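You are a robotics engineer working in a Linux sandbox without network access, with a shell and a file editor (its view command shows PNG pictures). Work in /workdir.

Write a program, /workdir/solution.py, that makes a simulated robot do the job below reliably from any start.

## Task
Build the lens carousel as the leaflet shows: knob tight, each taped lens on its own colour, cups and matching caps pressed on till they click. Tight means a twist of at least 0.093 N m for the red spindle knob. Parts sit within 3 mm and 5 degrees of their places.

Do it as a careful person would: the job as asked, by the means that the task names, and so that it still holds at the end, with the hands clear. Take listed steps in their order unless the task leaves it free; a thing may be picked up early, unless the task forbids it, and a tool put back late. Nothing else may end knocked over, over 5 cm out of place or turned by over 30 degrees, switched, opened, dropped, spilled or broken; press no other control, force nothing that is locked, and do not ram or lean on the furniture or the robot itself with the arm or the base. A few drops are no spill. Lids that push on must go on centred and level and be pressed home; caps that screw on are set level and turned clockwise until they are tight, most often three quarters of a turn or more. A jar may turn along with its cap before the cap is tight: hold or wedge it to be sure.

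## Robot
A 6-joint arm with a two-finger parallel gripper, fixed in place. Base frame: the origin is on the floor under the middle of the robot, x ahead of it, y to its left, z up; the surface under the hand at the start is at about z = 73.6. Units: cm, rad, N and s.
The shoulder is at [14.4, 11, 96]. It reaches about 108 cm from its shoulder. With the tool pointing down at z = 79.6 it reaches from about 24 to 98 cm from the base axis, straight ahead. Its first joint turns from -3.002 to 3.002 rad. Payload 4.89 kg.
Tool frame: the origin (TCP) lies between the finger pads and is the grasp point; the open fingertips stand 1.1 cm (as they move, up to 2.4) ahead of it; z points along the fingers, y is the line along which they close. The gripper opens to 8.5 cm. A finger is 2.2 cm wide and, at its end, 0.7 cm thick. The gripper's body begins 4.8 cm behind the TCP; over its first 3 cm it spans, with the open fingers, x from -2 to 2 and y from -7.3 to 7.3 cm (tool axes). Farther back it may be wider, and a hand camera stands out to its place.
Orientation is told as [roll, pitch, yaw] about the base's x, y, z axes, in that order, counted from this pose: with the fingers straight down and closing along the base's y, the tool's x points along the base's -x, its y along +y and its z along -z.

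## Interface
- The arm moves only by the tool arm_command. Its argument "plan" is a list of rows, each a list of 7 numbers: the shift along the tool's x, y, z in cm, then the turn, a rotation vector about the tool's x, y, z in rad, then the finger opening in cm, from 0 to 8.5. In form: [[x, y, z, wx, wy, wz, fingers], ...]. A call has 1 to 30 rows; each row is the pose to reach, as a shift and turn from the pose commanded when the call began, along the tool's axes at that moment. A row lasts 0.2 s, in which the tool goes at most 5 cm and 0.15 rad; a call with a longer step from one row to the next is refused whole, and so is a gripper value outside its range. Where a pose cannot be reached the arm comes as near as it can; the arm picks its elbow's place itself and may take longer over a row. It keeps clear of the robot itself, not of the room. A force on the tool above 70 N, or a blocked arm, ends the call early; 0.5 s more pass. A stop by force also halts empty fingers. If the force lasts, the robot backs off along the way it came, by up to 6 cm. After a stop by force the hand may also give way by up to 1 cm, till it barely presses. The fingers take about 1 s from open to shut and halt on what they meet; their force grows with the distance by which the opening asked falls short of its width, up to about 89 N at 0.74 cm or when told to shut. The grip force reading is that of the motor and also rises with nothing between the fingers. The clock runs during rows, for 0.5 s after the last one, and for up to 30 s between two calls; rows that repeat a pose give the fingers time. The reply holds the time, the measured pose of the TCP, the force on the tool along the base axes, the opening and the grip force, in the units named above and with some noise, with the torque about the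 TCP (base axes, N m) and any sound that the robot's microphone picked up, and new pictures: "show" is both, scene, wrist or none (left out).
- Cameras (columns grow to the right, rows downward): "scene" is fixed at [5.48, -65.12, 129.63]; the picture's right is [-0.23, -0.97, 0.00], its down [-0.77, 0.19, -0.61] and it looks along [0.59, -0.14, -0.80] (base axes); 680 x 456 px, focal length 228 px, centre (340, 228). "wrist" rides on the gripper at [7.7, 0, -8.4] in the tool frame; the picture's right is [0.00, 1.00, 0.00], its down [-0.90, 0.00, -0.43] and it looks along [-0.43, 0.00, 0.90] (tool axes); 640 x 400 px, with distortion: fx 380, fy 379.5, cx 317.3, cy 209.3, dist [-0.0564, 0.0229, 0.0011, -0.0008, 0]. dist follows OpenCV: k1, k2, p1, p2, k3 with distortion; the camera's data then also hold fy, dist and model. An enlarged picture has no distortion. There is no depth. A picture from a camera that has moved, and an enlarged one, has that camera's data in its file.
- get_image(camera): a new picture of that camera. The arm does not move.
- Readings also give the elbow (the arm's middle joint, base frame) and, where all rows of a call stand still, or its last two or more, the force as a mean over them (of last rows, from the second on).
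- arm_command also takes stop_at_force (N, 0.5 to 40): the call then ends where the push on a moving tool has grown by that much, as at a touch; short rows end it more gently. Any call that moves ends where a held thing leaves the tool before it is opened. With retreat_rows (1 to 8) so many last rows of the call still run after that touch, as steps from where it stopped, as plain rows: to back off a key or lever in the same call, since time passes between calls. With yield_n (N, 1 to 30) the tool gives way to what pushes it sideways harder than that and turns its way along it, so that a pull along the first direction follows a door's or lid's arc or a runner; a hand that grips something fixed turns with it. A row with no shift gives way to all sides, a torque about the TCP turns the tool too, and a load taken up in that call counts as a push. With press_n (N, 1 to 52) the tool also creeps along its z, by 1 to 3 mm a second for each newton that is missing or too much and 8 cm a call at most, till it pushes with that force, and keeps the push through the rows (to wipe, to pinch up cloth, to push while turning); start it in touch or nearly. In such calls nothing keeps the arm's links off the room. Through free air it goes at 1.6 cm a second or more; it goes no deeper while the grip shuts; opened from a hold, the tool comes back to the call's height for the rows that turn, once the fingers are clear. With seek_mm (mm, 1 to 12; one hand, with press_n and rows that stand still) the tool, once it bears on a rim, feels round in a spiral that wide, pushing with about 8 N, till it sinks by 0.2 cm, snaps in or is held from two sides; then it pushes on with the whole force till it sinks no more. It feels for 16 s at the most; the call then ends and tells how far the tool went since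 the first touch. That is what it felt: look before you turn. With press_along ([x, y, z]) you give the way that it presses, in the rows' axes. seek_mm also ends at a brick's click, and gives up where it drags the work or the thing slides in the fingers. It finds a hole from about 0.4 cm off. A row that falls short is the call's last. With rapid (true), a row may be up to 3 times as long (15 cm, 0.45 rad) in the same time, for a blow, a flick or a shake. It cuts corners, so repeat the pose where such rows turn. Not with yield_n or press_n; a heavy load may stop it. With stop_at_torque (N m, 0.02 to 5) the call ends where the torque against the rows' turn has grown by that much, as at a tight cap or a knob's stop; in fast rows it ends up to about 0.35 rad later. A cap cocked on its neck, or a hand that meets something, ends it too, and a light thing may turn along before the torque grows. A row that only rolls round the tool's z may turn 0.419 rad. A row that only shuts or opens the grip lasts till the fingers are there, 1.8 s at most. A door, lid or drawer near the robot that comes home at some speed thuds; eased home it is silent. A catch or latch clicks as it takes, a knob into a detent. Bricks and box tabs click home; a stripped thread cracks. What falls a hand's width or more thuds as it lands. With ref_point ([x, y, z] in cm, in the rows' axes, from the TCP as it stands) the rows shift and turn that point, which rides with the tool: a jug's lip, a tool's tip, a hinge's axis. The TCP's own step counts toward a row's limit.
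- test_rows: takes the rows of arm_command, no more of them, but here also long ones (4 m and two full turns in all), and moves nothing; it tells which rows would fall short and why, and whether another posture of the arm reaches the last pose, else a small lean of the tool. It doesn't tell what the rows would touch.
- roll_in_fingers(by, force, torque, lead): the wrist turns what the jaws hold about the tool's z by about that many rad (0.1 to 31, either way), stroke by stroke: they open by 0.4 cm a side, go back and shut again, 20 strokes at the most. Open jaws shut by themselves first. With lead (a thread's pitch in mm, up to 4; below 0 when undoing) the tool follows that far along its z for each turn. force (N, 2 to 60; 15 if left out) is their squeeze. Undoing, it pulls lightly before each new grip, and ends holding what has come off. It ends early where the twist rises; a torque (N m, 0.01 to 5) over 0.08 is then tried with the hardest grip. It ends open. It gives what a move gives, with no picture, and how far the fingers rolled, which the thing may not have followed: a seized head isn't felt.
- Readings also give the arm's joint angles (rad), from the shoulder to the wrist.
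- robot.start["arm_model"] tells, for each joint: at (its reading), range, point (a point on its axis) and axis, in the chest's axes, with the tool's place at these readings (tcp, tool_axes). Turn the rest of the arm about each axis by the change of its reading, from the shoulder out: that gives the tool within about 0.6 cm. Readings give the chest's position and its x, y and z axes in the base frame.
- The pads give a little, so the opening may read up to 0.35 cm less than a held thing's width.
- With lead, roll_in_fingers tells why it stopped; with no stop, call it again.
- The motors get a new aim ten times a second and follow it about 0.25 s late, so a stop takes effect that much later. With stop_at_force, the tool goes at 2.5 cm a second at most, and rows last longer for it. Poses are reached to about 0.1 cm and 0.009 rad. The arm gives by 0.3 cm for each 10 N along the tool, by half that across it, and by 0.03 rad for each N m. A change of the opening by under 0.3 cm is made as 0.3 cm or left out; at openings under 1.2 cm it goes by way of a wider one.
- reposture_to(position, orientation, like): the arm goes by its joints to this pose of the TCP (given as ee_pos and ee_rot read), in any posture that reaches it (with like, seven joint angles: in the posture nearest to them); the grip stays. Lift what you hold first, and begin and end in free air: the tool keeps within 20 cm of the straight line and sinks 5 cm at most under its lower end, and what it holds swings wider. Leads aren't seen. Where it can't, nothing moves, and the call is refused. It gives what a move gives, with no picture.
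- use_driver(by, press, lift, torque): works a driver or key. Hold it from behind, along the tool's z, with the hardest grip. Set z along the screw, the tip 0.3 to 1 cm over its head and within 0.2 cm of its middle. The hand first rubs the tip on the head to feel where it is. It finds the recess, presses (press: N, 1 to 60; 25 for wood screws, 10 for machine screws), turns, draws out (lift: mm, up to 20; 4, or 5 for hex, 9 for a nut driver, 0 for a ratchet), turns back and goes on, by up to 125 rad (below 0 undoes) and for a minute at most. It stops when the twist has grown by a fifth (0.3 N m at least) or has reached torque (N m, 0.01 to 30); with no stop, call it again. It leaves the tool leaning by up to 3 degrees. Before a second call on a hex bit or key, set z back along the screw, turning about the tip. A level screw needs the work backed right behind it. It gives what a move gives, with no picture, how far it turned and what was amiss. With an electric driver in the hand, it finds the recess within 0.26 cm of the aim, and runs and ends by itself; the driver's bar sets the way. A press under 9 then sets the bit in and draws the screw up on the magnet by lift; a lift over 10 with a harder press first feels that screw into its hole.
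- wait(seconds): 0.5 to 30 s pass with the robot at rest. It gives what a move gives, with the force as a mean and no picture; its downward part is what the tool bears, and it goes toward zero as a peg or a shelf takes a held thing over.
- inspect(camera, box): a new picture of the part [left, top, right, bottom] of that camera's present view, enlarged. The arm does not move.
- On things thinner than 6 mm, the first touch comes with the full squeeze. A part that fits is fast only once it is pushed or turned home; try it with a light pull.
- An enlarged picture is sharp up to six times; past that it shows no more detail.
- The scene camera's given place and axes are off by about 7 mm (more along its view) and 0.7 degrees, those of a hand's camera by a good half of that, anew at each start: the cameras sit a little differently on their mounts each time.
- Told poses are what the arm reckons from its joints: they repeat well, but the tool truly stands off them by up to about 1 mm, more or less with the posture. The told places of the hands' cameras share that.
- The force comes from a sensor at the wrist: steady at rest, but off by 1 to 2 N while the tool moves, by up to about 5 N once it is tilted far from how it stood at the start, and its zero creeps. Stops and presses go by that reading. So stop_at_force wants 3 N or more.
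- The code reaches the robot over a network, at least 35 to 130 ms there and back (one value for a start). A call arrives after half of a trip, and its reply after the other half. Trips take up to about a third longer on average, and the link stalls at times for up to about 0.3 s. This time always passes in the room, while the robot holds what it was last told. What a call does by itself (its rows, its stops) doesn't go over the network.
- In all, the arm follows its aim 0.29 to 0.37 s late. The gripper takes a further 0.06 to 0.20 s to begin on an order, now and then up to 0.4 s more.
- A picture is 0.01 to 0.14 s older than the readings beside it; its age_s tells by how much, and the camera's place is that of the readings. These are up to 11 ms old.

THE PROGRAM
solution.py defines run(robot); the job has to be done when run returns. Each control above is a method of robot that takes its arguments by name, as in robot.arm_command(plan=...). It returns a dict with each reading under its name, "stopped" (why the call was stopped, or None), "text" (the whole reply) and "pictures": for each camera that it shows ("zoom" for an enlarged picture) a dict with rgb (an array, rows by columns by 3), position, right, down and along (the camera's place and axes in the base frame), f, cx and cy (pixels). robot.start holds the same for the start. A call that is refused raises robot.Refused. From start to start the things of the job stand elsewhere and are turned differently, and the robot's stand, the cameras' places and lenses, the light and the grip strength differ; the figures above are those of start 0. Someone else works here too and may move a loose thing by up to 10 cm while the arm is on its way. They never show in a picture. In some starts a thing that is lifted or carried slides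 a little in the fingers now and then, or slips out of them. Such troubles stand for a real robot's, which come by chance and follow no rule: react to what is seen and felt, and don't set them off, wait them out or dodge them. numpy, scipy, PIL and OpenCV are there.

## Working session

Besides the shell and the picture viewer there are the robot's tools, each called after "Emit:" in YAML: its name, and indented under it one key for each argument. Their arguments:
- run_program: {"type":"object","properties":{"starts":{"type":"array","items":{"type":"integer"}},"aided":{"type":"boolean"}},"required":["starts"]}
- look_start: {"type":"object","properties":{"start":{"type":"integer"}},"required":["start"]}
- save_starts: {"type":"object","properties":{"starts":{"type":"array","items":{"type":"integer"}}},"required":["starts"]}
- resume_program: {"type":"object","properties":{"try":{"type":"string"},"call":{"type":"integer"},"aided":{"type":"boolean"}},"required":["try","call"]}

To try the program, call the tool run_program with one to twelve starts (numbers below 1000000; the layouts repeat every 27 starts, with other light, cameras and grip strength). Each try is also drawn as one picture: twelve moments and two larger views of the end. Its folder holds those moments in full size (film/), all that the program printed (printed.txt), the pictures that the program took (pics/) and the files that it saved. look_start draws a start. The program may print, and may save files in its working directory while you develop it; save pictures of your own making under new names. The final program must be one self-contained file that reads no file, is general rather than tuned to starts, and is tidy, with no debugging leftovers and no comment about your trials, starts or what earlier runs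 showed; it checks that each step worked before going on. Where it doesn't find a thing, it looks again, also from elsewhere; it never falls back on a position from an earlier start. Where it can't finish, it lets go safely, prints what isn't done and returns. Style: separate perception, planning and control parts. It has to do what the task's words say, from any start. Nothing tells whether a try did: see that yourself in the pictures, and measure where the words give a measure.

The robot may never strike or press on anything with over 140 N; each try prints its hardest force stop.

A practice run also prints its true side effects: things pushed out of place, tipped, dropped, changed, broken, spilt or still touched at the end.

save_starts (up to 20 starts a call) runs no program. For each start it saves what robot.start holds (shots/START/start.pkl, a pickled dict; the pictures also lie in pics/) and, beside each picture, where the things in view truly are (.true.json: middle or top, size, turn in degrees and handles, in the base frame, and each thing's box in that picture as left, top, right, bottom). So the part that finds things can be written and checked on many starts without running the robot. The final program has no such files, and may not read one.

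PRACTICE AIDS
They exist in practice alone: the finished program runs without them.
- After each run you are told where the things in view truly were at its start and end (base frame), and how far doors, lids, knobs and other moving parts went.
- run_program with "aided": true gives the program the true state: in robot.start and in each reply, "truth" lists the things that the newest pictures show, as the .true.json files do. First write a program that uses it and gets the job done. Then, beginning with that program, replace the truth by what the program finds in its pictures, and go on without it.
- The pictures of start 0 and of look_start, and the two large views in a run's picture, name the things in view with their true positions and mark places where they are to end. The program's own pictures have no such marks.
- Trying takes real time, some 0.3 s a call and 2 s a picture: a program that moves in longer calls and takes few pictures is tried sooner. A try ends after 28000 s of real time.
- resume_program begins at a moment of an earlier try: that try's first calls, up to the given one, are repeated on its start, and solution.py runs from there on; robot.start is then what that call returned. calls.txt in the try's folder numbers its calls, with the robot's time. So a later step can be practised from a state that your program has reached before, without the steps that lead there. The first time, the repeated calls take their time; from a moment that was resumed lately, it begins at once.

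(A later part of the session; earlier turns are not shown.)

```bash
cd /workdir && cat src/a_head.py src/b_kit.py src/f_held.py src/g_fallen.py
```

```text
"""Builds the lens carousel: ring, platter, collar, knob, cups, lenses and caps, in that order.

Lengths are in cm, angles in rad and forces in N. The file has five parts: what is known of the
kit and the hand, perception, planning, control, and the job that ties them together.
"""
import itertools
import math
from collections import Counter
from dataclasses import dataclass, field, replace

import cv2
import numpy as np
from scipy import fft
from scipy.ndimage import maximum_filter1d, uniform_filter1d
from scipy.optimize import least_squares
from scipy.sparse import coo_matrix, csgraph
from scipy.spatial import KDTree
from scipy.spatial.distance import cdist
from scipy.spatial.transform import Rotation

UP = np.array([0.0, 0.0, 1.0])


class Setback(Exception):
    """A step did not work this time; it may work when it is tried again."""


def turn(vector):
    return Rotation.from_rotvec(vector).as_matrix()


def wrap(angle):
    return (angle + math.pi) % (2 * math.pi) - math.pi


def heading(angle):
    """Level unit vectors for one angle or many."""
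    angle = np.asarray(angle, float)
    return np.stack([np.cos(angle), np.sin(angle), np.zeros_like(angle)], -1)


def apart(a, b):
    """Level distance between points."""
    return np.linalg.norm((np.asarray(a) - b)[..., :2], axis=-1)


def at_height(point, z):
    return np.array([point[0], point[1], z], float)


def ramp(value, low, high):
    return np.clip((value - low) / (high - low), 0.0, 1.0)


def grid(*axes):
    return np.stack(np.meshgrid(*axes, indexing="ij"), -1).reshape(-1, len(axes))


def steps(reach, step):
    count = math.ceil(reach / step - 1e-9)
    return np.arange(-count, count + 1) * step


# --------------------------------------------------------------------------------------------
# The kit and the hand
# --------------------------------------------------------------------------------------------

class Shape:
    """A turned part.

    section: the corners (radius, height) of its cut; marks: further circles that show on it;
    keys: its boldest circles; paint: (radius, height, colour); grip: the width where it is held,
    and the lowest and highest level of that band.
    """

    CELL = 0.02

    def __init__(self, name, section, keys, paint, marks=(), grip=None):
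        self.name, self.keys, self.paint = name, keys, paint
        self.section = np.array(section, float)
        self.circles = [c for c in list(section) + list(marks) if c[0] > 0]
        self.radius, self.height = self.section.max(0)
        self.width, self.band_low, self.band_high = grip or (None, None, None)
        hull = cv2.convexHull(self.section.astype(np.float32))[:, 0]
        self.hull = np.vstack([np.linspace(a, b, math.ceil(math.dist(a, b) / 2), endpoint=False)
                               for a, b in zip(hull, np.roll(hull, 1, axis=0))])
        corners = np.round(self.section / self.CELL).astype(np.int32) + [0, 4]
        body = np.zeros(corners.max(0)[::-1] + 5, np.uint8)
        cv2.fillPoly(body, [corners], 1)
        self.core = cv2.erode(body, np.ones((3, 3), np.uint8)).astype(bool)

    def hides(self, points, eye):
        """Which points the body hides from the eye; all in the shape's own frame."""
        rays = eye - points
        rays /= np.linalg.norm(rays, axis=1, keepdims=True)
        size = math.hypot(self.radius, self.height / 2)
        nearest = ((UP * self.height / 2 - points) * rays).sum(1)
        first, last = np.maximum(nearest - size, 0), np.maximum(nearest + size, 0)
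        way = first[:, None] + (last - first)[:, None] * np.linspace(0.05, 1, 36) ** 1.5
        probes = points[:, None] + way[..., None] * rays[:, None]
        rows = np.clip(np.rint(probes[..., 2] / self.CELL) + 4, 0, self.core.shape[0] - 1)
        cols = np.minimum(np.rint(apart(probes, 0) / self.CELL), self.core.shape[1] - 1)
        return self.core[rows.astype(int), cols.astype(int)].any(1)

    def outline(self, eye, spacing):
        """Points on the edges that the eye sees, and the edges' directions there."""
        points, ways = [], []
        for radius, z in self.circles:
            count = max(16, int(2 * math.pi * math.sqrt(2.5 * radius) / spacing))
            angles = np.arange(count) * 2 * math.pi / count
            points.append(radius * heading(angles) + z * UP)
            ways.append(heading(angles + math.pi / 2))
        bearing, distance = math.atan2(eye[1], eye[0]), math.hypot(eye[0], eye[1])
        for (radius, low), (other, high) in zip(self.section, self.section[1:]):
            if radius == other and high - low > 2 * spacing and distance > 1.5 * radius > 0:
                levels = np.arange(low + spacing, high, 2 * spacing)[:, None]
                for side in (-1, 1):
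                    flank = heading(bearing + side * math.acos(radius / distance))
                    points.append(radius * flank + levels * UP)
                    ways.append(np.ones_like(levels) * UP)
        points, ways = np.vstack(points), np.vstack(ways)
        seen = ~self.hides(points, eye)
        return points[seen], ways[seen]


def lens_shape(colour, radius, height, front):
    shoulder = height - 0.75
    return Shape(
        f"{colour}-taped lens",
        [(0, 0), (2.2, 0), (2.2, 1.2), (radius, 1.2), (radius, shoulder), (front, shoulder),
         (front, height - 0.07), (front - 0.08, height), (front - 0.2, height),
         (front - 0.2, height - 0.23), (0, height - 0.23)],
        keys=[(radius, shoulder), (radius, 1.2)],
        marks=[(radius, 2.6), (radius, 1.6), (front - 0.6, height - 0.23)],
        paint=[(radius + 0.02, 2.1, colour), (radius + 0.02, 3.4, "black")],
        grip=(2 * radius, max(1.7, shoulder - 2.4), shoulder))


def cap_shape(colour, radius):
    return Shape(
        f"{colour}-dotted cap",
        [(0, 0.8), (radius - 0.3, 0.8), (radius - 0.3, 0), (radius, 0), (radius, 1.1), (0, 1.15)],
        keys=[(radius, 1.2), (1.4, 1.2)], marks=[(1.4, 1.18)],
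        paint=[(0.4, 1.2, colour), (1.0, 1.2, colour), (1.85, 1.2, "black")],
        grip=(2 * radius, 0.2, 1.15))


FOOT = Shape(
    "foot", [(0, 0), (7.5, 0), (7.5, 1.4), (7.3, 1.6), (0.6, 1.6), (0.6, 7.35), (0.4, 7.4),
             (0.4, 8.3), (0.31, 8.4), (0, 8.4)],
    keys=[(7.4, 1.6)], paint=[(3.0, 1.6, "grey"), (6.0, 1.6, "grey")])
RING = Shape(
    "glide ring", [(0.62, 0), (2.8, 0), (2.8, 1.2), (0.75, 1.2), (0.62, 1.07)],
    keys=[(2.8, 1.2), (0.65, 1.2)], paint=[(1.2, 1.2, "white"), (2.2, 1.2, "white")],
    grip=(5.6, 0.3, 1.2))
PLATTER = Shape(
    "platter", [(0.62, 0), (10.2, 0), (10.2, 1.0), (10.0, 1.2), (2.0, 1.2), (2.0, 3.6), (1.8, 3.8),
                (0.62, 3.8)],
    keys=[(10.15, 1.2)], paint=[(2.6, 1.2, "wood")], grip=(4.0, 1.7, 3.7))
COLLAR = Shape(
    "collar", [(0.62, 0), (1.4, 0), (1.4, 0.8), (0.73, 0.8), (0.62, 0.69)],
    keys=[(1.4, 0.8), (0.65, 0.8)], paint=[(1.05, 0.8, "brass")], grip=(2.8, 0.18, 0.8))
KNOB = Shape(
    "knob", [(0, 1.5), (0.4, 1.5), (0.4, 0.08), (0.48, 0), (1.6, 0), (1.6, 1.9), (1.52, 2.0), (0, 2.0)],
    keys=[(1.55, 2.0)], paint=[(0.4, 2.0, "red"), (1.1, 2.0, "red")], grip=(3.2, 0.4, 1.9))
CUP = Shape(
    "cup", [(0.63, 0), (2.7, 0), (2.7, 2.1), (2.4, 2.1), (2.27, 1.97), (2.27, 1.0), (0.63, 1.0)],
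    keys=[(2.7, 2.0), (2.3, 2.0), (0.62, 1.2)], paint=[(1.3, 1.0, "grey"), (2.5, 2.1, "grey")],
    grip=(5.5, 0.5, 2.1))
COLOURS = ("white", "yellow", "green", "blue")  # clockwise round the platter
LENS_SIZES = {"white": (2.55, 7.3, 1.95), "yellow": (2.65, 4.7, 2.15),
              "green": (2.85, 6.6, 2.55), "blue": (2.75, 5.8, 2.35)}
LENS = {c: lens_shape(c, *LENS_SIZES[c]) for c in COLOURS}
CAP = {c: cap_shape(c, LENS_SIZES[c][2] + 0.3) for c in COLOURS}
DISC = {c: Shape(f"{c} disc", [(0, 0), (0.6, 0), (0.6, 0.72), (0.52, 0.82), (0, 0.82)], keys=[],
                 marks=[(3.35, 0.02)], paint=[(3.1, 0.03, c)]) for c in COLOURS}
KIT = [FOOT, RING, PLATTER, COLLAR, KNOB] + 4 * [CUP] + list(LENS.values()) + list(CAP.values())

PLATTER_DECK = 1.2
DISC_CIRCLE = 6.6
FULL_OPEN = 8.5


@dataclass(eq=False)
class Piece:
    """A shape somewhere: the middle of its underside, and its axes."""
    shape: Shape
    place: np.ndarray
    axes: np.ndarray = field(default_factory=lambda: np.eye(3))
    score: float = 0.0

    @property
    def top(self):
        return self.place + self.axes[:, 2] * self.shape.height

    @property
    def middle(self):
        return (self.place + self.top) / 2

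    @property
    def crown(self):
        """The point over its middle that is as high as it reaches."""
        return at_height(self.middle, self.rims()[:, 2].max())

    def shifted(self, shift):
        return replace(self, place=self.place + shift)

    def stands_on(self, level):
        return self.axes[2, 2] > 0.992 and abs(self.place[2] - level) < 0.4

    def to_base(self, points):
        return self.place + points @ self.axes.T

    def to_own(self, points):
        return (points - self.place) @ self.axes

    def swung(self, spin):
        """The piece turned about its middle."""
        axes = turn(spin) @ self.axes
        return replace(self, place=self.middle - axes[:, 2] * self.shape.height / 2, axes=axes)

    def rims(self):
        """Points all round the piece's outside."""
        ways = heading(np.linspace(0, 2 * math.pi, 12 + int(3 * self.shape.radius), endpoint=False))
        return self.to_base(np.vstack([radius * ways + z * UP for radius, z in self.shape.hull]))


def tool_axes(yaw, lean):
    """Fingers down, the camera on the side away from yaw, the tips leaning toward yaw."""
    cy, sy, cl, sl = math.cos(yaw), math.sin(yaw), math.cos(lean), math.sin(lean)
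    return np.array([[-cy * cl, -sy, cy * sl], [-sy * cl, cy, sy * sl], [-sl, 0.0, -cl]])


def tip_ahead(opening):
    """How far the fingertips stand ahead of the TCP; they swing on links."""
    def swing(width):
        return math.sqrt(5.715 ** 2 - (width / 2 - 0.5) ** 2)
    return 1.1 + swing(opening) - swing(FULL_OPEN)


def finger_sections(opening, side):
    """Rectangular cuts through one finger from its tip back to the palm, in the tool frame."""
    half, tip = opening / 2, tip_ahead(opening)
    cuts = [(tip, 1.1, half, half + 0.75), (tip - 1.8, 1.1, half, half + 1.0),
            (tip - 3.8, 1.3, half, half + 2.3), (tip - 4.6, 1.9, half - 0.2, half + 3.05),
            (-7.0, 2.0, 0.5, 6.9)]
    return np.array([[(x, side * y, z) for x in (-wide, wide) for y in (inner, outer)]
                     for z, wide, inner, outer in cuts])


def hand_points(opening):
    """Points on the fingers, the palm and the camera, in the tool frame."""
    points = []
    for side in (-1, 1):
        cuts = finger_sections(opening, side)
        cuts = np.concatenate([cuts, (cuts[:, :2] + cuts[:, 2:]) / 2], axis=1)
        points += [near + (far - near) * t for near, far in zip(cuts, cuts[1:]) for t in (0, 0.5)]
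        points.append(cuts[-1])
    points += [radius * heading(np.arange(12) * math.pi / 6) + z * UP
               for radius, z in ((2.0, -4.8), (3.9, -7.5), (4.4, -12), (4.4, -17))]
    points.append(grid([5.5, 8, 10.5], [-2, 0, 2], [-7.4, -11.5]))
    return np.vstack(points)


@dataclass(frozen=True, eq=False)
class Pose:
    tcp: np.ndarray
    yaw: float
    lean: float

    @property
    def axes(self):
        return tool_axes(self.yaw, self.lean)

    def shifted(self, shift):
        return replace(self, tcp=self.tcp + shift)


@dataclass(frozen=True, eq=False)
class Hold:
    """A part in the fingers: its underside in the tool frame, and the lean that holds it level."""
    shape: Shape
    offset: np.ndarray
    lean: float

    def piece(self, tcp, axes):
        return Piece(self.shape, tcp + axes @ self.offset, axes @ tool_axes(0, self.lean).T)

    def pose(self, place, yaw):
        """The pose of the hand that has the part stand at a place."""
        return Pose(place - tool_axes(yaw, self.lean) @ self.offset, yaw, self.lean)

    def slid(self, shift, tilt):
        """The hold after the part has tilted about its middle and shifted in the tool frame."""
        swing = (tool_axes(0, self.lean)[2] - tool_axes(0, self.lean + tilt)[2]) * self.shape.height / 2
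        return Hold(self.shape, self.offset + swing + shift, self.lean + tilt)


def measure_hold(view, hold):
    """How a part really sits in the fingers, and how well that matches the picture."""
    def match(trial, shifts, detail):
        return edge_scores(view, trial.piece(view.tcp, view.tool), shifts @ view.tool.T, detail)[0]

    def polish(rough, spread):
        def scene(change):
            return [(view, rough.slid(change[:3], change[3]).piece(view.tcp, view.tool))]

        change = adjust(scene, np.array(spread))
        exact = rough.slid(change[:3], change[3])
        return exact, match(exact, np.zeros((1, 3)), 0.02)[0]

    level = grid(steps(0.15, 0.05), steps(0.1, 0.05), [0.0]) @ tool_axes(0, hold.lean)
    same, same_score = polish(hold.slid(level[match(hold, level, 0.03).argmax()], 0), [0.1, 0.1, 0.004, 0.002])
    sight = (hold.piece(view.tcp, view.tool).middle - view.eye) @ view.tool
    sight /= np.linalg.norm(sight)
    shifts = grid(steps(1.5, 0.25), steps(1.5, 0.08)) @ [sight, np.cross(sight, [0, 1, 0])]
    tilts = steps(0.42, 0.06)
    scores = np.array([match(same.slid(0, tilt), shifts, 0.05) for tilt in tilts])
    tilt, shift = np.unravel_index(scores.argmax(), scores.shape)
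    slid, slid_score = polish(same.slid(shifts[shift], tilts[tilt]), [0.3, 0.1, 0.3, 0.1])
    log("  same/slid", same_score, slid_score, slid.offset - same.offset, slid.lean - same.lean)
    doubt = 0.02 + 0.1 * np.linalg.norm(slid.offset - same.offset) + 0.25 * abs(slid.lean - same.lean)
    return (slid, slid_score) if slid_score > same_score + doubt else (same, same_score)


def find_discs(view, platter):
    """The places of the platter's four discs, and how well they match the picture."""
    angles = np.arange(0, math.pi / 2, 0.015)[:, None] + np.arange(4) * math.pi / 2
    probe = Piece(DISC[COLOURS[0]], platter.place + PLATTER_DECK * UP)
    shifts = DISC_CIRCLE * heading(angles)
    scores = edge_scores(view, probe, shifts.reshape(-1, 3), 0.07)[0].reshape(-1, 4).mean(1)
    return probe.place + shifts[scores.argmax()], scores.max()


def name_discs(views, places, others):
    """The discs by their colours, from a close-up of each; None where these don't tell."""
    suits = []
    for view, place in zip(views, places):
        rgb = paint_samples(view, Piece(DISC[COLOURS[0]], place), 3.08, 0.03, others)
        if rgb is None:
            return None
        suits.append([np.log(np.median(rgb, axis=0) + 12) @ TINTS[colour] for colour in COLOURS])

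    def merit(order):
        return sum(suits[disc][colour] for colour, disc in enumerate(order))

    best, second = sorted(((first - np.arange(4)) % 4 for first in range(4)), key=merit, reverse=True)[:2]
    log("discs", merit(best), merit(second), view=views[best[1]])
    if merit(best) < merit(second) + 0.1:
        return None
    return {colour: Piece(DISC[colour], places[disc]) for colour, disc in zip(COLOURS, best)}


CHART_CELL = 0.17
CHART_SIZE = 320


def chart(view, level):
    """The picture's edges, laid out so that a thing on a level looks the same size all over.

    Gives their spectrum, and the point on the level for each cell.
    """
    x, y = np.meshgrid(*2 * [(np.arange(CHART_SIZE) - CHART_SIZE / 2) * CHART_CELL])
    height = view.eye[2] - level
    distance = height * np.tan(np.arctan(0.8 * np.hypot(x, y) / height) / 0.8)
    points = at_height(view.eye, level) + distance[..., None] * heading(np.arctan2(y, x))
    pixels = view.pixels(points)
    valid = view.shows(pixels)
    edges = edge_field(sample(view.tones, pixels), 0.9, valid) @ [1, 1j] * valid
    return fft.fft2(edges.astype(np.complex64)), points


def stencils(shape, tilt, distance):
    """For each way that a shape may be tilted this far: the piece and its outline's spectrum."""
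    piece = Piece(shape, -shape.height / 2 * UP).swung(tilt * heading(0))
    points, ways = shape.outline(piece.to_own(distance * UP), 0.3)
    here, ahead = (base[:, :2] @ [1, 1j] / (1 - base[:, 2] / distance)
                   for base in (piece.to_base(points), piece.to_base(points + 0.02 * ways)))
    for spin in np.linspace(0, 2 * math.pi, 1 + int(44 * math.sin(tilt)), endpoint=False):
        cells = np.round(here * np.exp(1j * spin) / CHART_CELL)
        normals = -np.exp(2j * (np.angle(ahead - here) + spin))
        stencil = np.zeros((CHART_SIZE, CHART_SIZE), np.complex64)
        np.add.at(stencil, (cells.imag.astype(int), cells.real.astype(int)), normals / len(cells))
        yield piece.swung(spin * UP), fft.fft2(stencil).conj()


def spot_fallen(view, shape, levels):
    """Likely poses of a shape that lies any way up, with its middle near one of the levels."""
    spectra, points = map(np.array, zip(*(chart(view, level) for level in levels)))
    most = {PLATTER: 1.2, RING: math.pi / 2, COLLAR: math.pi / 2}.get(shape, math.pi)
    found = []
    for tilt in np.linspace(0, most, 21):
        pieces, votes = [], []
        for piece, stencil in stencils(shape, tilt, view.eye[2] - np.mean(levels)):
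            pieces.append(piece)
            votes.append(fft.ifft2(spectra * stencil).real.copy())
        votes = np.array(votes)
        best = votes.max((0, 1))
        rows, cols = np.nonzero(best == cv2.dilate(best, np.ones((13, 13))))
        for peak in np.argsort(-best[rows, cols])[:4]:
            here = votes[:, :, rows[peak], cols[peak]]
            spin, level = np.unravel_index(here.argmax(), here.shape)
            middle = points[level, rows[peak], cols[peak]]
            slant = Rotation.align_vectors([view.eye - middle], [UP])[0].as_rotvec()
            found.append(pieces[spin].swung(slant).shifted(middle))
    return found


def shift_to_fit(views, piece, shifts, detail, others=()):
    """The piece at that one of the shifts which suits all the views best."""
    scores, shares = zip(*(edge_scores(view, piece, shifts, detail, others) for view in views))
    scores = np.square(shares) @ scores / (np.square(shares).sum() + 0.2)
    return replace(piece.shifted(shifts[scores.argmax()]), score=scores.max())


def settle(views, piece, others):
    """The piece shifted and tilted a little to suit all the views."""
    def scene(change):
        return [(view, piece.swung(piece.axes[:, :2] @ change[3:]).shifted(change[:3]))
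                for view in views]

    return scene(adjust(scene, np.array([0.4, 0.4, 0.8, 0.15, 0.15]), (3.5, 2.5, 1.5), others))[0][1]


def may_rest(piece, table, others):
    """Whether a piece is none of the others, and lies on the table or could lie on one of them."""
    near = neighbours(piece, others, 1.0)
    if any(np.linalg.norm(other.middle - piece.middle) < 1.2 and abs(other.shape.radius - piece.shape.radius) < 0.7
           for other in near):
        return False
    return table - 0.6 < piece.rims()[:, 2].min() < max([table] + [other.crown[2] for other in near]) + 0.6


def guess_upright(views, lost, table, others):
    """Likely places of a part that has dropped upright on the table, or on what was below it."""
    levels = {table} | {other.place[2] + z - sunk for other in neighbours(lost, others, 0)
                        for z in set(other.shape.section[:, 1]) if z for sunk in (0, 0.6)}
    guesses = [piece for level in {table + 0.5 * round((z - table) / 0.5) for z in levels}
               for view in views[:2] for piece in spot(view, [lost.shape], level)]
    guesses = [weigh(views, piece) for piece in guesses if may_rest(piece, table, others)]
    return distinct([piece for piece in guesses if piece.score > 0.3], 1.0)[:2]


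def guess_fallen(views, shape, table, others):
    """Likely poses of a part that may lie any way up; the others are known, and are blotted out."""
    for view, other in itertools.product(views, others):
        view.blot(other.to_base(visible_outline(view, other, spacing=0.12)[0]), 0.15)
    guesses = []
    for view in views:
        tops = [other.top[2] for other in others if apart(other.place, view.eye) < 25]
        rough = []
        for piece in spot_fallen(view, shape, np.arange(table + 1.5, max(tops + [table + 2]) + 1, 3.0)):
            sight = (piece.middle - view.eye) / np.linalg.norm(piece.middle - view.eye)
            rough.append(shift_to_fit(views, piece, steps(4.0, 0.2)[:, None] * sight, 0.15))
            rough[-1].score *= 0.25 + 0.75 * paint_score(view, rough[-1])
        for piece in best_first(rough)[:8]:
            near = neighbours(piece, others, 5)
            guesses.append(weigh(views, settle(views, piece, near), 0.0, near))
    return distinct([piece for piece in guesses if piece.score > 0.2 and may_rest(piece, table, others)], 1.5)[:3]


def scrutinise(views, guess, table, others):
    """The pose near a guess, any way up, that suits close-ups from several sides best."""
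    def scored(piece):
        paint = np.mean([paint_score(view, piece, others) for view in views])
        edges = shift_to_fit(views, piece, np.zeros((1, 3)), 0.04, others).score
        return replace(piece, score=edges * (0.7 + 0.3 * paint))

    def ranked(pieces, reach, step):
        shifts = grid(*3 * [steps(reach, step)])
        return best_first(shift_to_fit(views, piece, shifts, 0.6 * step, others) for piece in pieces)

    def refined(piece):
        tilted = [piece.swung(piece.axes[:, :2] @ tilt) for tilt in grid(*2 * [steps(0.1, 0.1)])]
        return scored(settle(views, ranked(tilted, 0.4, 0.1)[0], others))

    level = Piece(guess.shape, guess.middle - guess.shape.height / 2 * UP)
    ways_up = [level.swung(tilt * heading(spin)) for tilt in np.linspace(0, math.pi, 13)
               for spin in np.linspace(0, 2 * math.pi, 1 + int(26 * math.sin(tilt)), endpoint=False)]
    finds = best_first(refined(piece) for piece in ranked(ways_up, 1.0, 0.17)[:6] + [guess])
    best = best_first([finds[0], refined(finds[0].swung(math.pi * finds[0].axes[:, 0]))])[0]
    upright = Piece(guess.shape, at_height(best.middle, table))
    upright = scored(shift_to_fit(views, upright, grid(*2 * [steps(0.7, 0.05)], [0.0]), 0.04, others))
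    log("  scrutinise", upright.score, [(f.score, f.axes[2, 2]) for f in finds])
    return upright if upright.score > best.score - 0.04 else best
```

```bash
cd /workdir && cat src/c_view.py src/d_detect.py src/e_room.py
```

```text
# --------------------------------------------------------------------------------------------
# Perception
# --------------------------------------------------------------------------------------------

class View:
    """A picture of the wrist camera. mount corrects the camera's told place and turn."""

    def __init__(self, picture, tcp, axes, opening, mount):
        self.rgb = np.ascontiguousarray(picture["rgb"], np.uint8)
        self.size = np.array(self.rgb.shape[1::-1])
        self.focal = np.array([picture["f"], picture.get("fy", picture["f"])], float)
        self.centre = np.array([picture["cx"], picture["cy"]], float) - 0.5
        self.distortion = picture.get("dist")
        self.told_eye = np.array(picture["position"], float)
        left, _, right = np.linalg.svd([picture["right"], picture["down"], picture["along"]])
        self.told_axes = left @ right
        self.tcp, self.tool = tcp, axes
        self.correct(mount)
        self.tones = np.sqrt(self.rgb.astype(np.float32) / 255 + 0.02)
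        self.fields = {}
        self.covered = np.zeros(self.rgb.shape[:2], np.uint8)
        for side in (-1, 1):
            cuts = tcp + finger_sections(opening, side) @ axes.T
            for near, far in zip(cuts, cuts[1:]):
                self.cover(np.vstack([near, far]))

    def correct(self, mount):
        self.eye = self.told_eye + mount[:3] @ self.told_axes
        self.axes = turn(mount[3:]) @ self.told_axes

    def cover(self, points):
        """Marks the patch that a convex thing with these corners covers."""
        hull = cv2.convexHull(np.clip(self.pixels(points), -2e4, 2e4).astype(np.int32))
        cv2.fillConvexPoly(self.covered, hull, 1)
        cv2.polylines(self.covered, [hull], True, 1, int(0.03 * self.focal[0]))

    def blot(self, points, reach):
        """Marks what lies within reach of these points as covered."""
        for point, (x, y) in zip(points, self.pixels(points)):
            cv2.circle(self.covered, (round(x), round(y)), math.ceil(reach * self.scale(point)), 1, -1)

    def pixels(self, points):
        local = (points - self.eye) @ self.axes.T
        flat = np.clip(local[..., :2] / np.maximum(local[..., 2:], 0.5), -3, 3)
        if self.distortion is not None:
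            k1, k2, p1, p2, k3 = self.distortion
            x, y = flat[..., 0], flat[..., 1]
            r2 = np.minimum(x * x + y * y, 1.5)
            gain = 1 + r2 * (k1 + r2 * (k2 + r2 * k3))
            flat = np.stack([x * gain + 2 * p1 * x * y + p2 * (r2 + 2 * x * x),
                             y * gain + 2 * p2 * x * y + p1 * (r2 + 2 * y * y)], -1)
        return self.centre + self.focal * flat

    def rays(self, pixels):
        flat = ((np.asarray(pixels, float) - self.centre) / self.focal).reshape(-1, 1, 2)
        if self.distortion is not None:
            flat = cv2.undistortPoints(flat, np.eye(3), np.array(self.distortion, float))
        rays = np.column_stack([flat[:, 0], np.ones(len(flat))]) @ self.axes
        return rays / np.linalg.norm(rays, axis=1, keepdims=True)

    def scale(self, point):
        """Pixels per cm at a point."""
        return self.focal[0] / max((point - self.eye) @ self.axes[2], 0.5)

    def shows(self, pixels):
        inside = ((pixels > 2) & (pixels < self.size - 3)).all(-1)
        index = np.clip(pixels, 0, self.size - 1).astype(int)
        return inside & (self.covered[index[..., 1], index[..., 0]] == 0)

    def field(self, blur):
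        blur = max(1.0, round(blur))
        if blur not in self.fields:
            self.fields[blur] = edge_field(self.tones, blur)
        return self.fields[blur]


def sample(image, pixels):
    """Values of an image at a table of pixels."""
    return cv2.remap(image, pixels.astype(np.float32), None, cv2.INTER_LINEAR,
                     borderMode=cv2.BORDER_REPLICATE)


def edge_field(tones, blur, valid=None):
    """Edge normals as vectors of twice their angle, near unit length where the edge is clear."""
    smooth = cv2.GaussianBlur(tones, (0, 0), blur)
    gx, gy = (cv2.Sobel(smooth, cv2.CV_32F, *order, scale=1 / 8) for order in ((1, 0), (0, 1)))
    xx, yy, xy = (np.einsum("ijk,ijk->ij", a, b) for a, b in ((gx, gx), (gy, gy), (gx, gy)))
    power = xx + yy
    grain = np.median((power if valid is None else power[valid]).ravel()[::7])
    floor = 2 * grain + (0.006 / blur) ** 2 + 0.35 * cv2.GaussianBlur(power, (0, 0), 3 * blur)
    return np.dstack([xx - yy, 2 * xy]) / (power + floor)[..., None]


def visible_outline(view, piece, others=(), spacing=0.3):
    """The piece's edges that show in the view, in its own frame, and their share of all."""
    points, ways = piece.shape.outline(piece.to_own(view.eye), spacing)
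    seen = unhidden(view, piece.to_base(points), others)
    return points[seen], ways[seen], seen.mean()


def unhidden(view, points, others):
    seen = view.shows(view.pixels(points))
    for other in others:
        seen &= ~other.shape.hides(other.to_own(points), other.to_own(view.eye))
    return seen


def edge_normals(view, points, ways):
    along = view.pixels(points + 0.02 * ways) - view.pixels(points)
    along /= np.linalg.norm(along, axis=-1, keepdims=True) + 1e-12
    return np.stack([along[..., 1], -along[..., 0]], -1)


def edge_scores(view, piece, shifts, detail, others=()):
    """How well the picture's edges match the piece's, for each shift of it; and the share seen."""
    points, ways, share = visible_outline(view, piece, others, 0.4)
    if len(points) < 12:
        return np.zeros(len(shifts)), 0.0
    points = piece.to_base(points)
    nx, ny = edge_normals(view, points, ways @ piece.axes.T).T
    found = sample(view.field(detail * view.scale(piece.middle)), view.pixels(points + shifts[:, None]))
    return (found[..., 0] * (nx * nx - ny * ny) + found[..., 1] * 2 * nx * ny).mean(1), share


def slide_to_fit(view, piece, reach, step=0.1, others=()):
    """The piece where it matches best within reach on its level, and the share of it that shows."""
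    shifts = grid(steps(reach, step), steps(reach, step), [0.0])
    scores, share = edge_scores(view, piece, shifts, 0.6 * step, others)
    best = scores.argmax()
    return replace(piece, place=piece.place + shifts[best], score=scores[best]), share


def nearest_edges(view, piece, reach, others):
    """Pairs outline points with the strongest edge within reach pixels across the outline."""
    points, ways, _ = visible_outline(view, piece, others, 0.15)
    if len(points) == 0:
        return points, np.zeros((0, 2)), np.zeros((0, 2))
    base = piece.to_base(points)
    pixels, normals = view.pixels(base), edge_normals(view, base, ways @ piece.axes.T)
    offsets = steps(reach + 1.5, 0.5)
    strips = pixels[:, None] + normals[:, None] * offsets[:, None]
    beside = (normals[:, ::-1] * [1, -1])[:, None]
    tones = sum(sample(view.tones, strips + k * beside) for k in (-2, -1, 0, 1, 2)) / 5
    slope = np.linalg.norm(tones[:, 4:] + tones[:, 3:-1] - tones[:, 1:-3] - tones[:, :-4], axis=2)
    peaks = (slope[:, 1:-1] >= slope[:, :-2]) & (slope[:, 1:-1] > slope[:, 2:])
    best, rows = (slope[:, 1:-1] * peaks).argmax(1), np.arange(len(points))
    before, peak, after = (slope[rows, best + k] for k in range(3))
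    offset = offsets[best + 3] + 0.25 * (after - before) / np.maximum(2 * peak - before - after, 1e-9)
    weight = np.sqrt(ramp(peak, 0.02, 0.15)) * peaks[rows, best]
    good = weight > 0
    return points[good], (pixels + normals * offset[:, None])[good], (normals * weight[:, None])[good]


def adjust(scene, spread, reaches=(4, 2.5, 1.5, 1.5), others=()):
    """Finds the small unknowns that lay outlines on edges.

    scene(unknowns) gives pairs of a view and a piece; spread is each unknown's likely size.
    """
    unknowns = np.zeros(len(spread))
    for reach in reaches:
        matches = [nearest_edges(view, piece, reach, others) for view, piece in scene(unknowns)]

        def misses(trial):
            gaps = [((view.pixels(piece.to_base(points)) - edges) * normals).sum(1)
                    for (view, piece), (points, edges, normals) in zip(scene(trial), matches)]
            gaps = np.concatenate(gaps) * 3 / reach
            return np.concatenate([np.sign(gaps) * np.sqrt(np.log1p(gaps ** 2)), trial / spread])

        unknowns = least_squares(misses, unknowns, x_scale=spread, max_nfev=12).x
    return unknowns


def pin_down(view, piece, reach, others=()):
    """The exact place, on its level, of a piece that is within reach of where it is thought."""
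    rough, _ = slide_to_fit(view, piece, reach, 0.08, others)

    def scene(shift):
        return [(view, rough.shifted([*shift, 0]))]

    exact = scene(adjust(scene, np.array([0.2, 0.2]), others=others))[0][1]
    return slide_to_fit(view, exact, 0, 0.05, others)[0]


def calibrate(views, pieces):
    """The camera's mount, the table's height and the pieces' places from views all round them."""
    mount = np.zeros(6)
    places = np.array([piece.place for piece in pieces])
    spread = np.concatenate([[0.5] * 3, [0.01] * 3, [1.0], np.ones(2 * len(pieces))])

    def unpack(unknowns):
        shifts = np.column_stack([unknowns[7:].reshape(-1, 2), np.full(len(pieces), unknowns[6])])
        for view in views:
            view.correct(mount + unknowns[:6])
        return [replace(piece, place=place) for piece, place in zip(pieces, places + shifts)]

    for reach in (1.6, 0.5):
        sightings = []
        for view, (index, piece) in itertools.product(views, enumerate(unpack(0 * spread))):
            found, share = slide_to_fit(view, piece, reach)
            if share > 0.8 and found.score > 0.25:
                sightings.append((view, index, view.pixels(found.top), view.scale(found.top)))

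        def misses(unknowns):
            moved = unpack(unknowns)
            gaps = [(view.pixels(moved[index].top) - pixel) / scale / 0.05
                    for view, index, pixel, scale in sightings]
            return np.concatenate(gaps + [unknowns / spread])

        unknowns = least_squares(misses, 0 * spread, x_scale=spread, loss="soft_l1").x
        places = np.array([piece.place for piece in unpack(unknowns)])
        mount = mount + unknowns[:6]

    def scene(unknowns):
        moved = unpack(unknowns)
        return [(view, moved[index]) for view, index, _, _ in sightings]

    unknowns = adjust(scene, spread, (2.5, 1.5, 1.5))
    scores = [slide_to_fit(view, piece, 0, 0.05)[0].score for view, piece in scene(unknowns)]
    return mount + unknowns[:6], unpack(unknowns), scores


HUES = {"red": (2, 22), "wood": (22, 20), "brass": (45, 26), "yellow": (52, 24),
        "green": (135, 55), "blue": (218, 42)}
TINTS = {"white": (0, 0, 0), "yellow": (0.45, 0.35, -0.8), "green": (-0.4, 0.8, -0.4),
         "blue": (-0.7, 0, 0.7)}


def surroundings(view, piece):
    """Brightness of what lies round a piece."""
    around = piece.to_base((piece.shape.radius + 1.2) * heading(np.arange(0, 6.28, 0.2)))
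    pixels = view.pixels(around)
    values = sample(view.rgb, pixels[None])[0].max(1)[view.shows(pixels)]
    return np.percentile(values, 60) / 255 + 0.01 if len(values) else 0.5


def likeness(rgb, colour, backdrop):
    """From 0 to 1, how much each sample looks like the named colour."""
    hue, saturation, value = cv2.cvtColor(rgb[None].astype(np.float32) / 255, cv2.COLOR_RGB2HSV)[0].T
    vivid = saturation * value / (value + 0.12)
    if colour in HUES:
        middle, width = HUES[colour]
        off = abs((hue - middle + 180) % 360 - 180)
        washed_out = 0.8 * ramp(rgb[:, :2].min(1) / 255, 0.93, 0.98) * (colour in ("yellow", "brass"))
        return np.maximum(ramp(off, width, 0.6 * width) * ramp(vivid, 0.1, 0.24), washed_out)
    low, high = {"white": (0.7, 1.05), "grey": (1.6, 1.15), "black": (1.5, 0.6)}[colour]
    return ramp(vivid, 0.34, 0.2) * ramp(value / backdrop, low, high)


def paint_samples(view, piece, radius, z, others=()):
    points = radius * heading(np.arange(0, 6.28, 0.17)) + z * UP
    points = piece.to_base(points[~piece.shape.hides(points, piece.to_own(view.eye))])
    points = points[unhidden(view, points, others)]
    return sample(view.rgb, view.pixels(points)[None])[0] if len(points) > 3 else None


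def paint_score(view, piece, others=()):
    """From 0 to 1, how well the colours in the picture suit the piece."""
    backdrop = surroundings(view, piece)
    scores = []
    for radius, z, colour in piece.shape.paint:
        rgb = paint_samples(view, piece, radius, z, others)
        if rgb is None:
            scores.append(0.6)
        elif radius > piece.shape.radius and z > 1 and colour != "black":
            tape = np.sort(likeness(rgb, colour, 0.45 * backdrop))[len(rgb) // 2:]
            scores.append(0.4 + 0.6 * tape.mean())
        else:
            scores.append(likeness(rgb, colour, backdrop).mean())
    return (min(scores) + np.mean(scores)) / 2


def examine(view, piece, reach, others=()):
    """The piece's best place nearby, scored by edges and colours, and the share of it that shows."""
    found, share = slide_to_fit(view, piece, reach, 0.1, others)
    if share > 0:
        found.score *= 0.25 + 0.75 * paint_score(view, found, others)
    return found, share


def spot(view, shapes, level, cell=0.14):
    """Likely places of upright shapes on a level, from circles in the picture laid flat."""
    corners = view.rays(grid([0, view.size[0]], [0, view.size[1]]))
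    ground = view.eye + corners * (view.eye[2] - level) / np.maximum(-corners[:, 2:], 0.55)
    low, high = np.minimum(ground.min(0), view.eye), np.maximum(ground.max(0), view.eye)
    xs, ys = np.arange(low[0], high[0], cell), np.arange(low[1], high[1], cell)
    plane = np.stack(np.meshgrid(xs, ys, [level]), -1)[:, :, 0]
    fields, found = {}, []

    def circles(radius, z):
        if z not in fields:
            pixels = view.pixels(plane + z * UP)
            valid = view.shows(pixels)
            fields[z] = edge_field(sample(view.tones, pixels), 0.8, valid) * valid[..., None]
        x, y = np.meshgrid(*2 * [steps(radius + 2 * cell, cell)])
        band = np.exp(-((np.hypot(x, y) - radius) / (0.7 * cell)) ** 2)
        band = band / band.sum() * np.exp(2j * np.arctan2(y, x))
        return sum(cv2.filter2D(fields[z][..., k], -1, part, borderType=cv2.BORDER_CONSTANT)
                   for k, part in enumerate((band.real, band.imag)))

    for shape in shapes:
        votes = np.mean([circles(*key) for key in shape.keys], axis=0)
        rows, cols = np.nonzero((votes == cv2.dilate(votes, np.ones((13, 13)))) & (votes > 0.13))
        for best in np.argsort(-votes[rows, cols])[:8]:
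            piece, share = examine(view, Piece(shape, plane[rows[best], cols[best]]), 0.4)
            if share > 0.5 and piece.score > 0.18:
                found.append(piece)
    return found


def weigh(views, piece, reach=0.2, others=()):
    """A piece's score and place over all the views that show it."""
    near = [view for view in views if view.shows(view.pixels(piece.middle))]
    sightings = [examine(view, piece, reach, others) for view in near]
    sightings = [(found, share ** 2) for found, share in sightings]
    total = sum(weight for _, weight in sightings)
    if total < 0.25:
        return replace(piece, score=0.0)
    return replace(piece, place=sum(found.place * weight for found, weight in sightings) / total,
                   score=sum(found.score * weight for found, weight in sightings) / (total + 0.15))


def is_missing(view, piece, others):
    """Whether the view ought to show the piece, and doesn't."""
    found, share = slide_to_fit(view, piece, 0.25, 0.08, others)
    return share > 0.22 and found.score < 0.22


def overlap(piece, other):
    return apart(piece.place, other.place) < 0.9 * (piece.shape.radius + other.shape.radius)


def neighbours(piece, others, gap):
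    return [other for other in others if other is not piece
            and apart(other.middle, piece.middle) < piece.shape.radius + other.shape.radius + gap]


def choose(candidates, wanted, least=0.24):
    """The best candidates that do not overlap, no more of a shape than are wanted."""
    def merit(piece):
        return (piece.score - least / 2) * sum(radius for radius, _ in piece.shape.keys) ** 0.4

    wanted, chosen = list(wanted), []
    for piece in sorted(candidates, key=merit, reverse=True):
        if piece.score > least and piece.shape in wanted and not any(overlap(piece, p) for p in chosen):
            chosen.append(piece)
            wanted.remove(piece.shape)
    return chosen


def best_first(pieces):
    return sorted(pieces, key=lambda piece: -piece.score)


def distinct(candidates, gap=0.4):
    kept = []
    for piece in best_first(candidates):
        if not any(p.shape is piece.shape and apart(p.middle, piece.middle) < gap for p in kept):
            kept.append(piece)
    return kept


def raised_points(views, table, pieces):
    """Points of things that stand up from the table and are no parts, from pairs of views."""
    sift = cv2.SIFT_create(contrastThreshold=0.02)
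    marks = []
    for view in views:
        grey = cv2.normalize(view.tones.mean(2), None, 0, 255, cv2.NORM_MINMAX, cv2.CV_8U)
        keys, codes = sift.detectAndCompute(grey, 1 - view.covered)
        if len(keys) > 2:
            marks.append((view.eye, view.rays([key.pt for key in keys]), codes))
    cloud = [np.zeros((0, 3))]
    for (eye, rays, codes), (eye2, rays2, codes2) in itertools.combinations(marks, 2):
        if not 6 < apart(eye, eye2) < 24:
            continue
        pairs = [(best.queryIdx, best.trainIdx) for best, second in cv2.BFMatcher().knnMatch(codes, codes2, k=2)
                 if best.distance < 0.8 * second.distance]
        if pairs:
            a, b = rays[[i for i, _ in pairs]], rays2[[j for _, j in pairs]]
            across = np.cross(a, b)
            spread = (across ** 2).sum(1) + 1e-9
            reach = (np.cross(eye2 - eye, b) * across).sum(1) / spread
            meet = (abs(across @ (eye2 - eye)) / np.sqrt(spread) < 0.15) & (reach > 8) & (spread > 0.01)
            cloud.append((eye + reach[:, None] * a)[meet])
    cloud = np.unique(np.round(np.vstack(cloud), 1), axis=0)
    cloud = cloud[(cloud[:, 2] > table + 1.2) & (cloud[:, 2] < table + 28)]
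    for piece in pieces:
        cloud = cloud[apart(cloud, piece.place) > piece.shape.radius + 1.5]
    return cloud[(np.linalg.norm(cloud[:, None] - cloud, axis=2) < 2.5).sum(1) >= 4]


def leaning_boards(cloud, table):
    """Points that fill in the printed boards, such as the leaflet, that the cloud shows in patches."""
    random, boards = np.random.default_rng(0), [np.zeros((0, 3))]
    while len(cloud) > 20:
        a, b, c = cloud[random.integers(len(cloud), size=(3, 1500))]
        normals = np.cross(b - a, c - a)
        sizes = np.linalg.norm(normals, axis=1) + 1e-9
        normals /= sizes[:, None]
        offsets = cloud - a[:, None]
        on = (abs((offsets * normals[:, None]).sum(2)) < 0.25) & (apart(offsets, 0) < 28)
        on &= ((sizes > 12) & (abs(normals[:, 2]) < 0.85) & (abs(normals[:, 2]) > 0.15))[:, None]
        on = on[on.sum(1).argmax()]
        if on.sum() < 20:
            break
        patch = cloud[on]
        middle = patch.mean(0)
        normal = np.linalg.svd(patch - middle, full_matrices=False)[2][2]
        cloud = cloud[abs((cloud - middle) @ normal) > 2.0]
        along = np.cross(normal, UP) / math.hypot(*normal[:2])
        rise = np.cross(normal, along)
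        sides = (patch - middle) @ along
        if np.ptp(sides) > 8:
            cells = grid(np.arange(sides.min() - 5, sides.max() + 5.5, 1.5), np.arange(0, 27, 1.2))
            boards.append(middle + cells[:, :1] * along + (table + cells[:, 1:] - middle[2]) * rise / rise[2])
    return np.vstack(boards)
```

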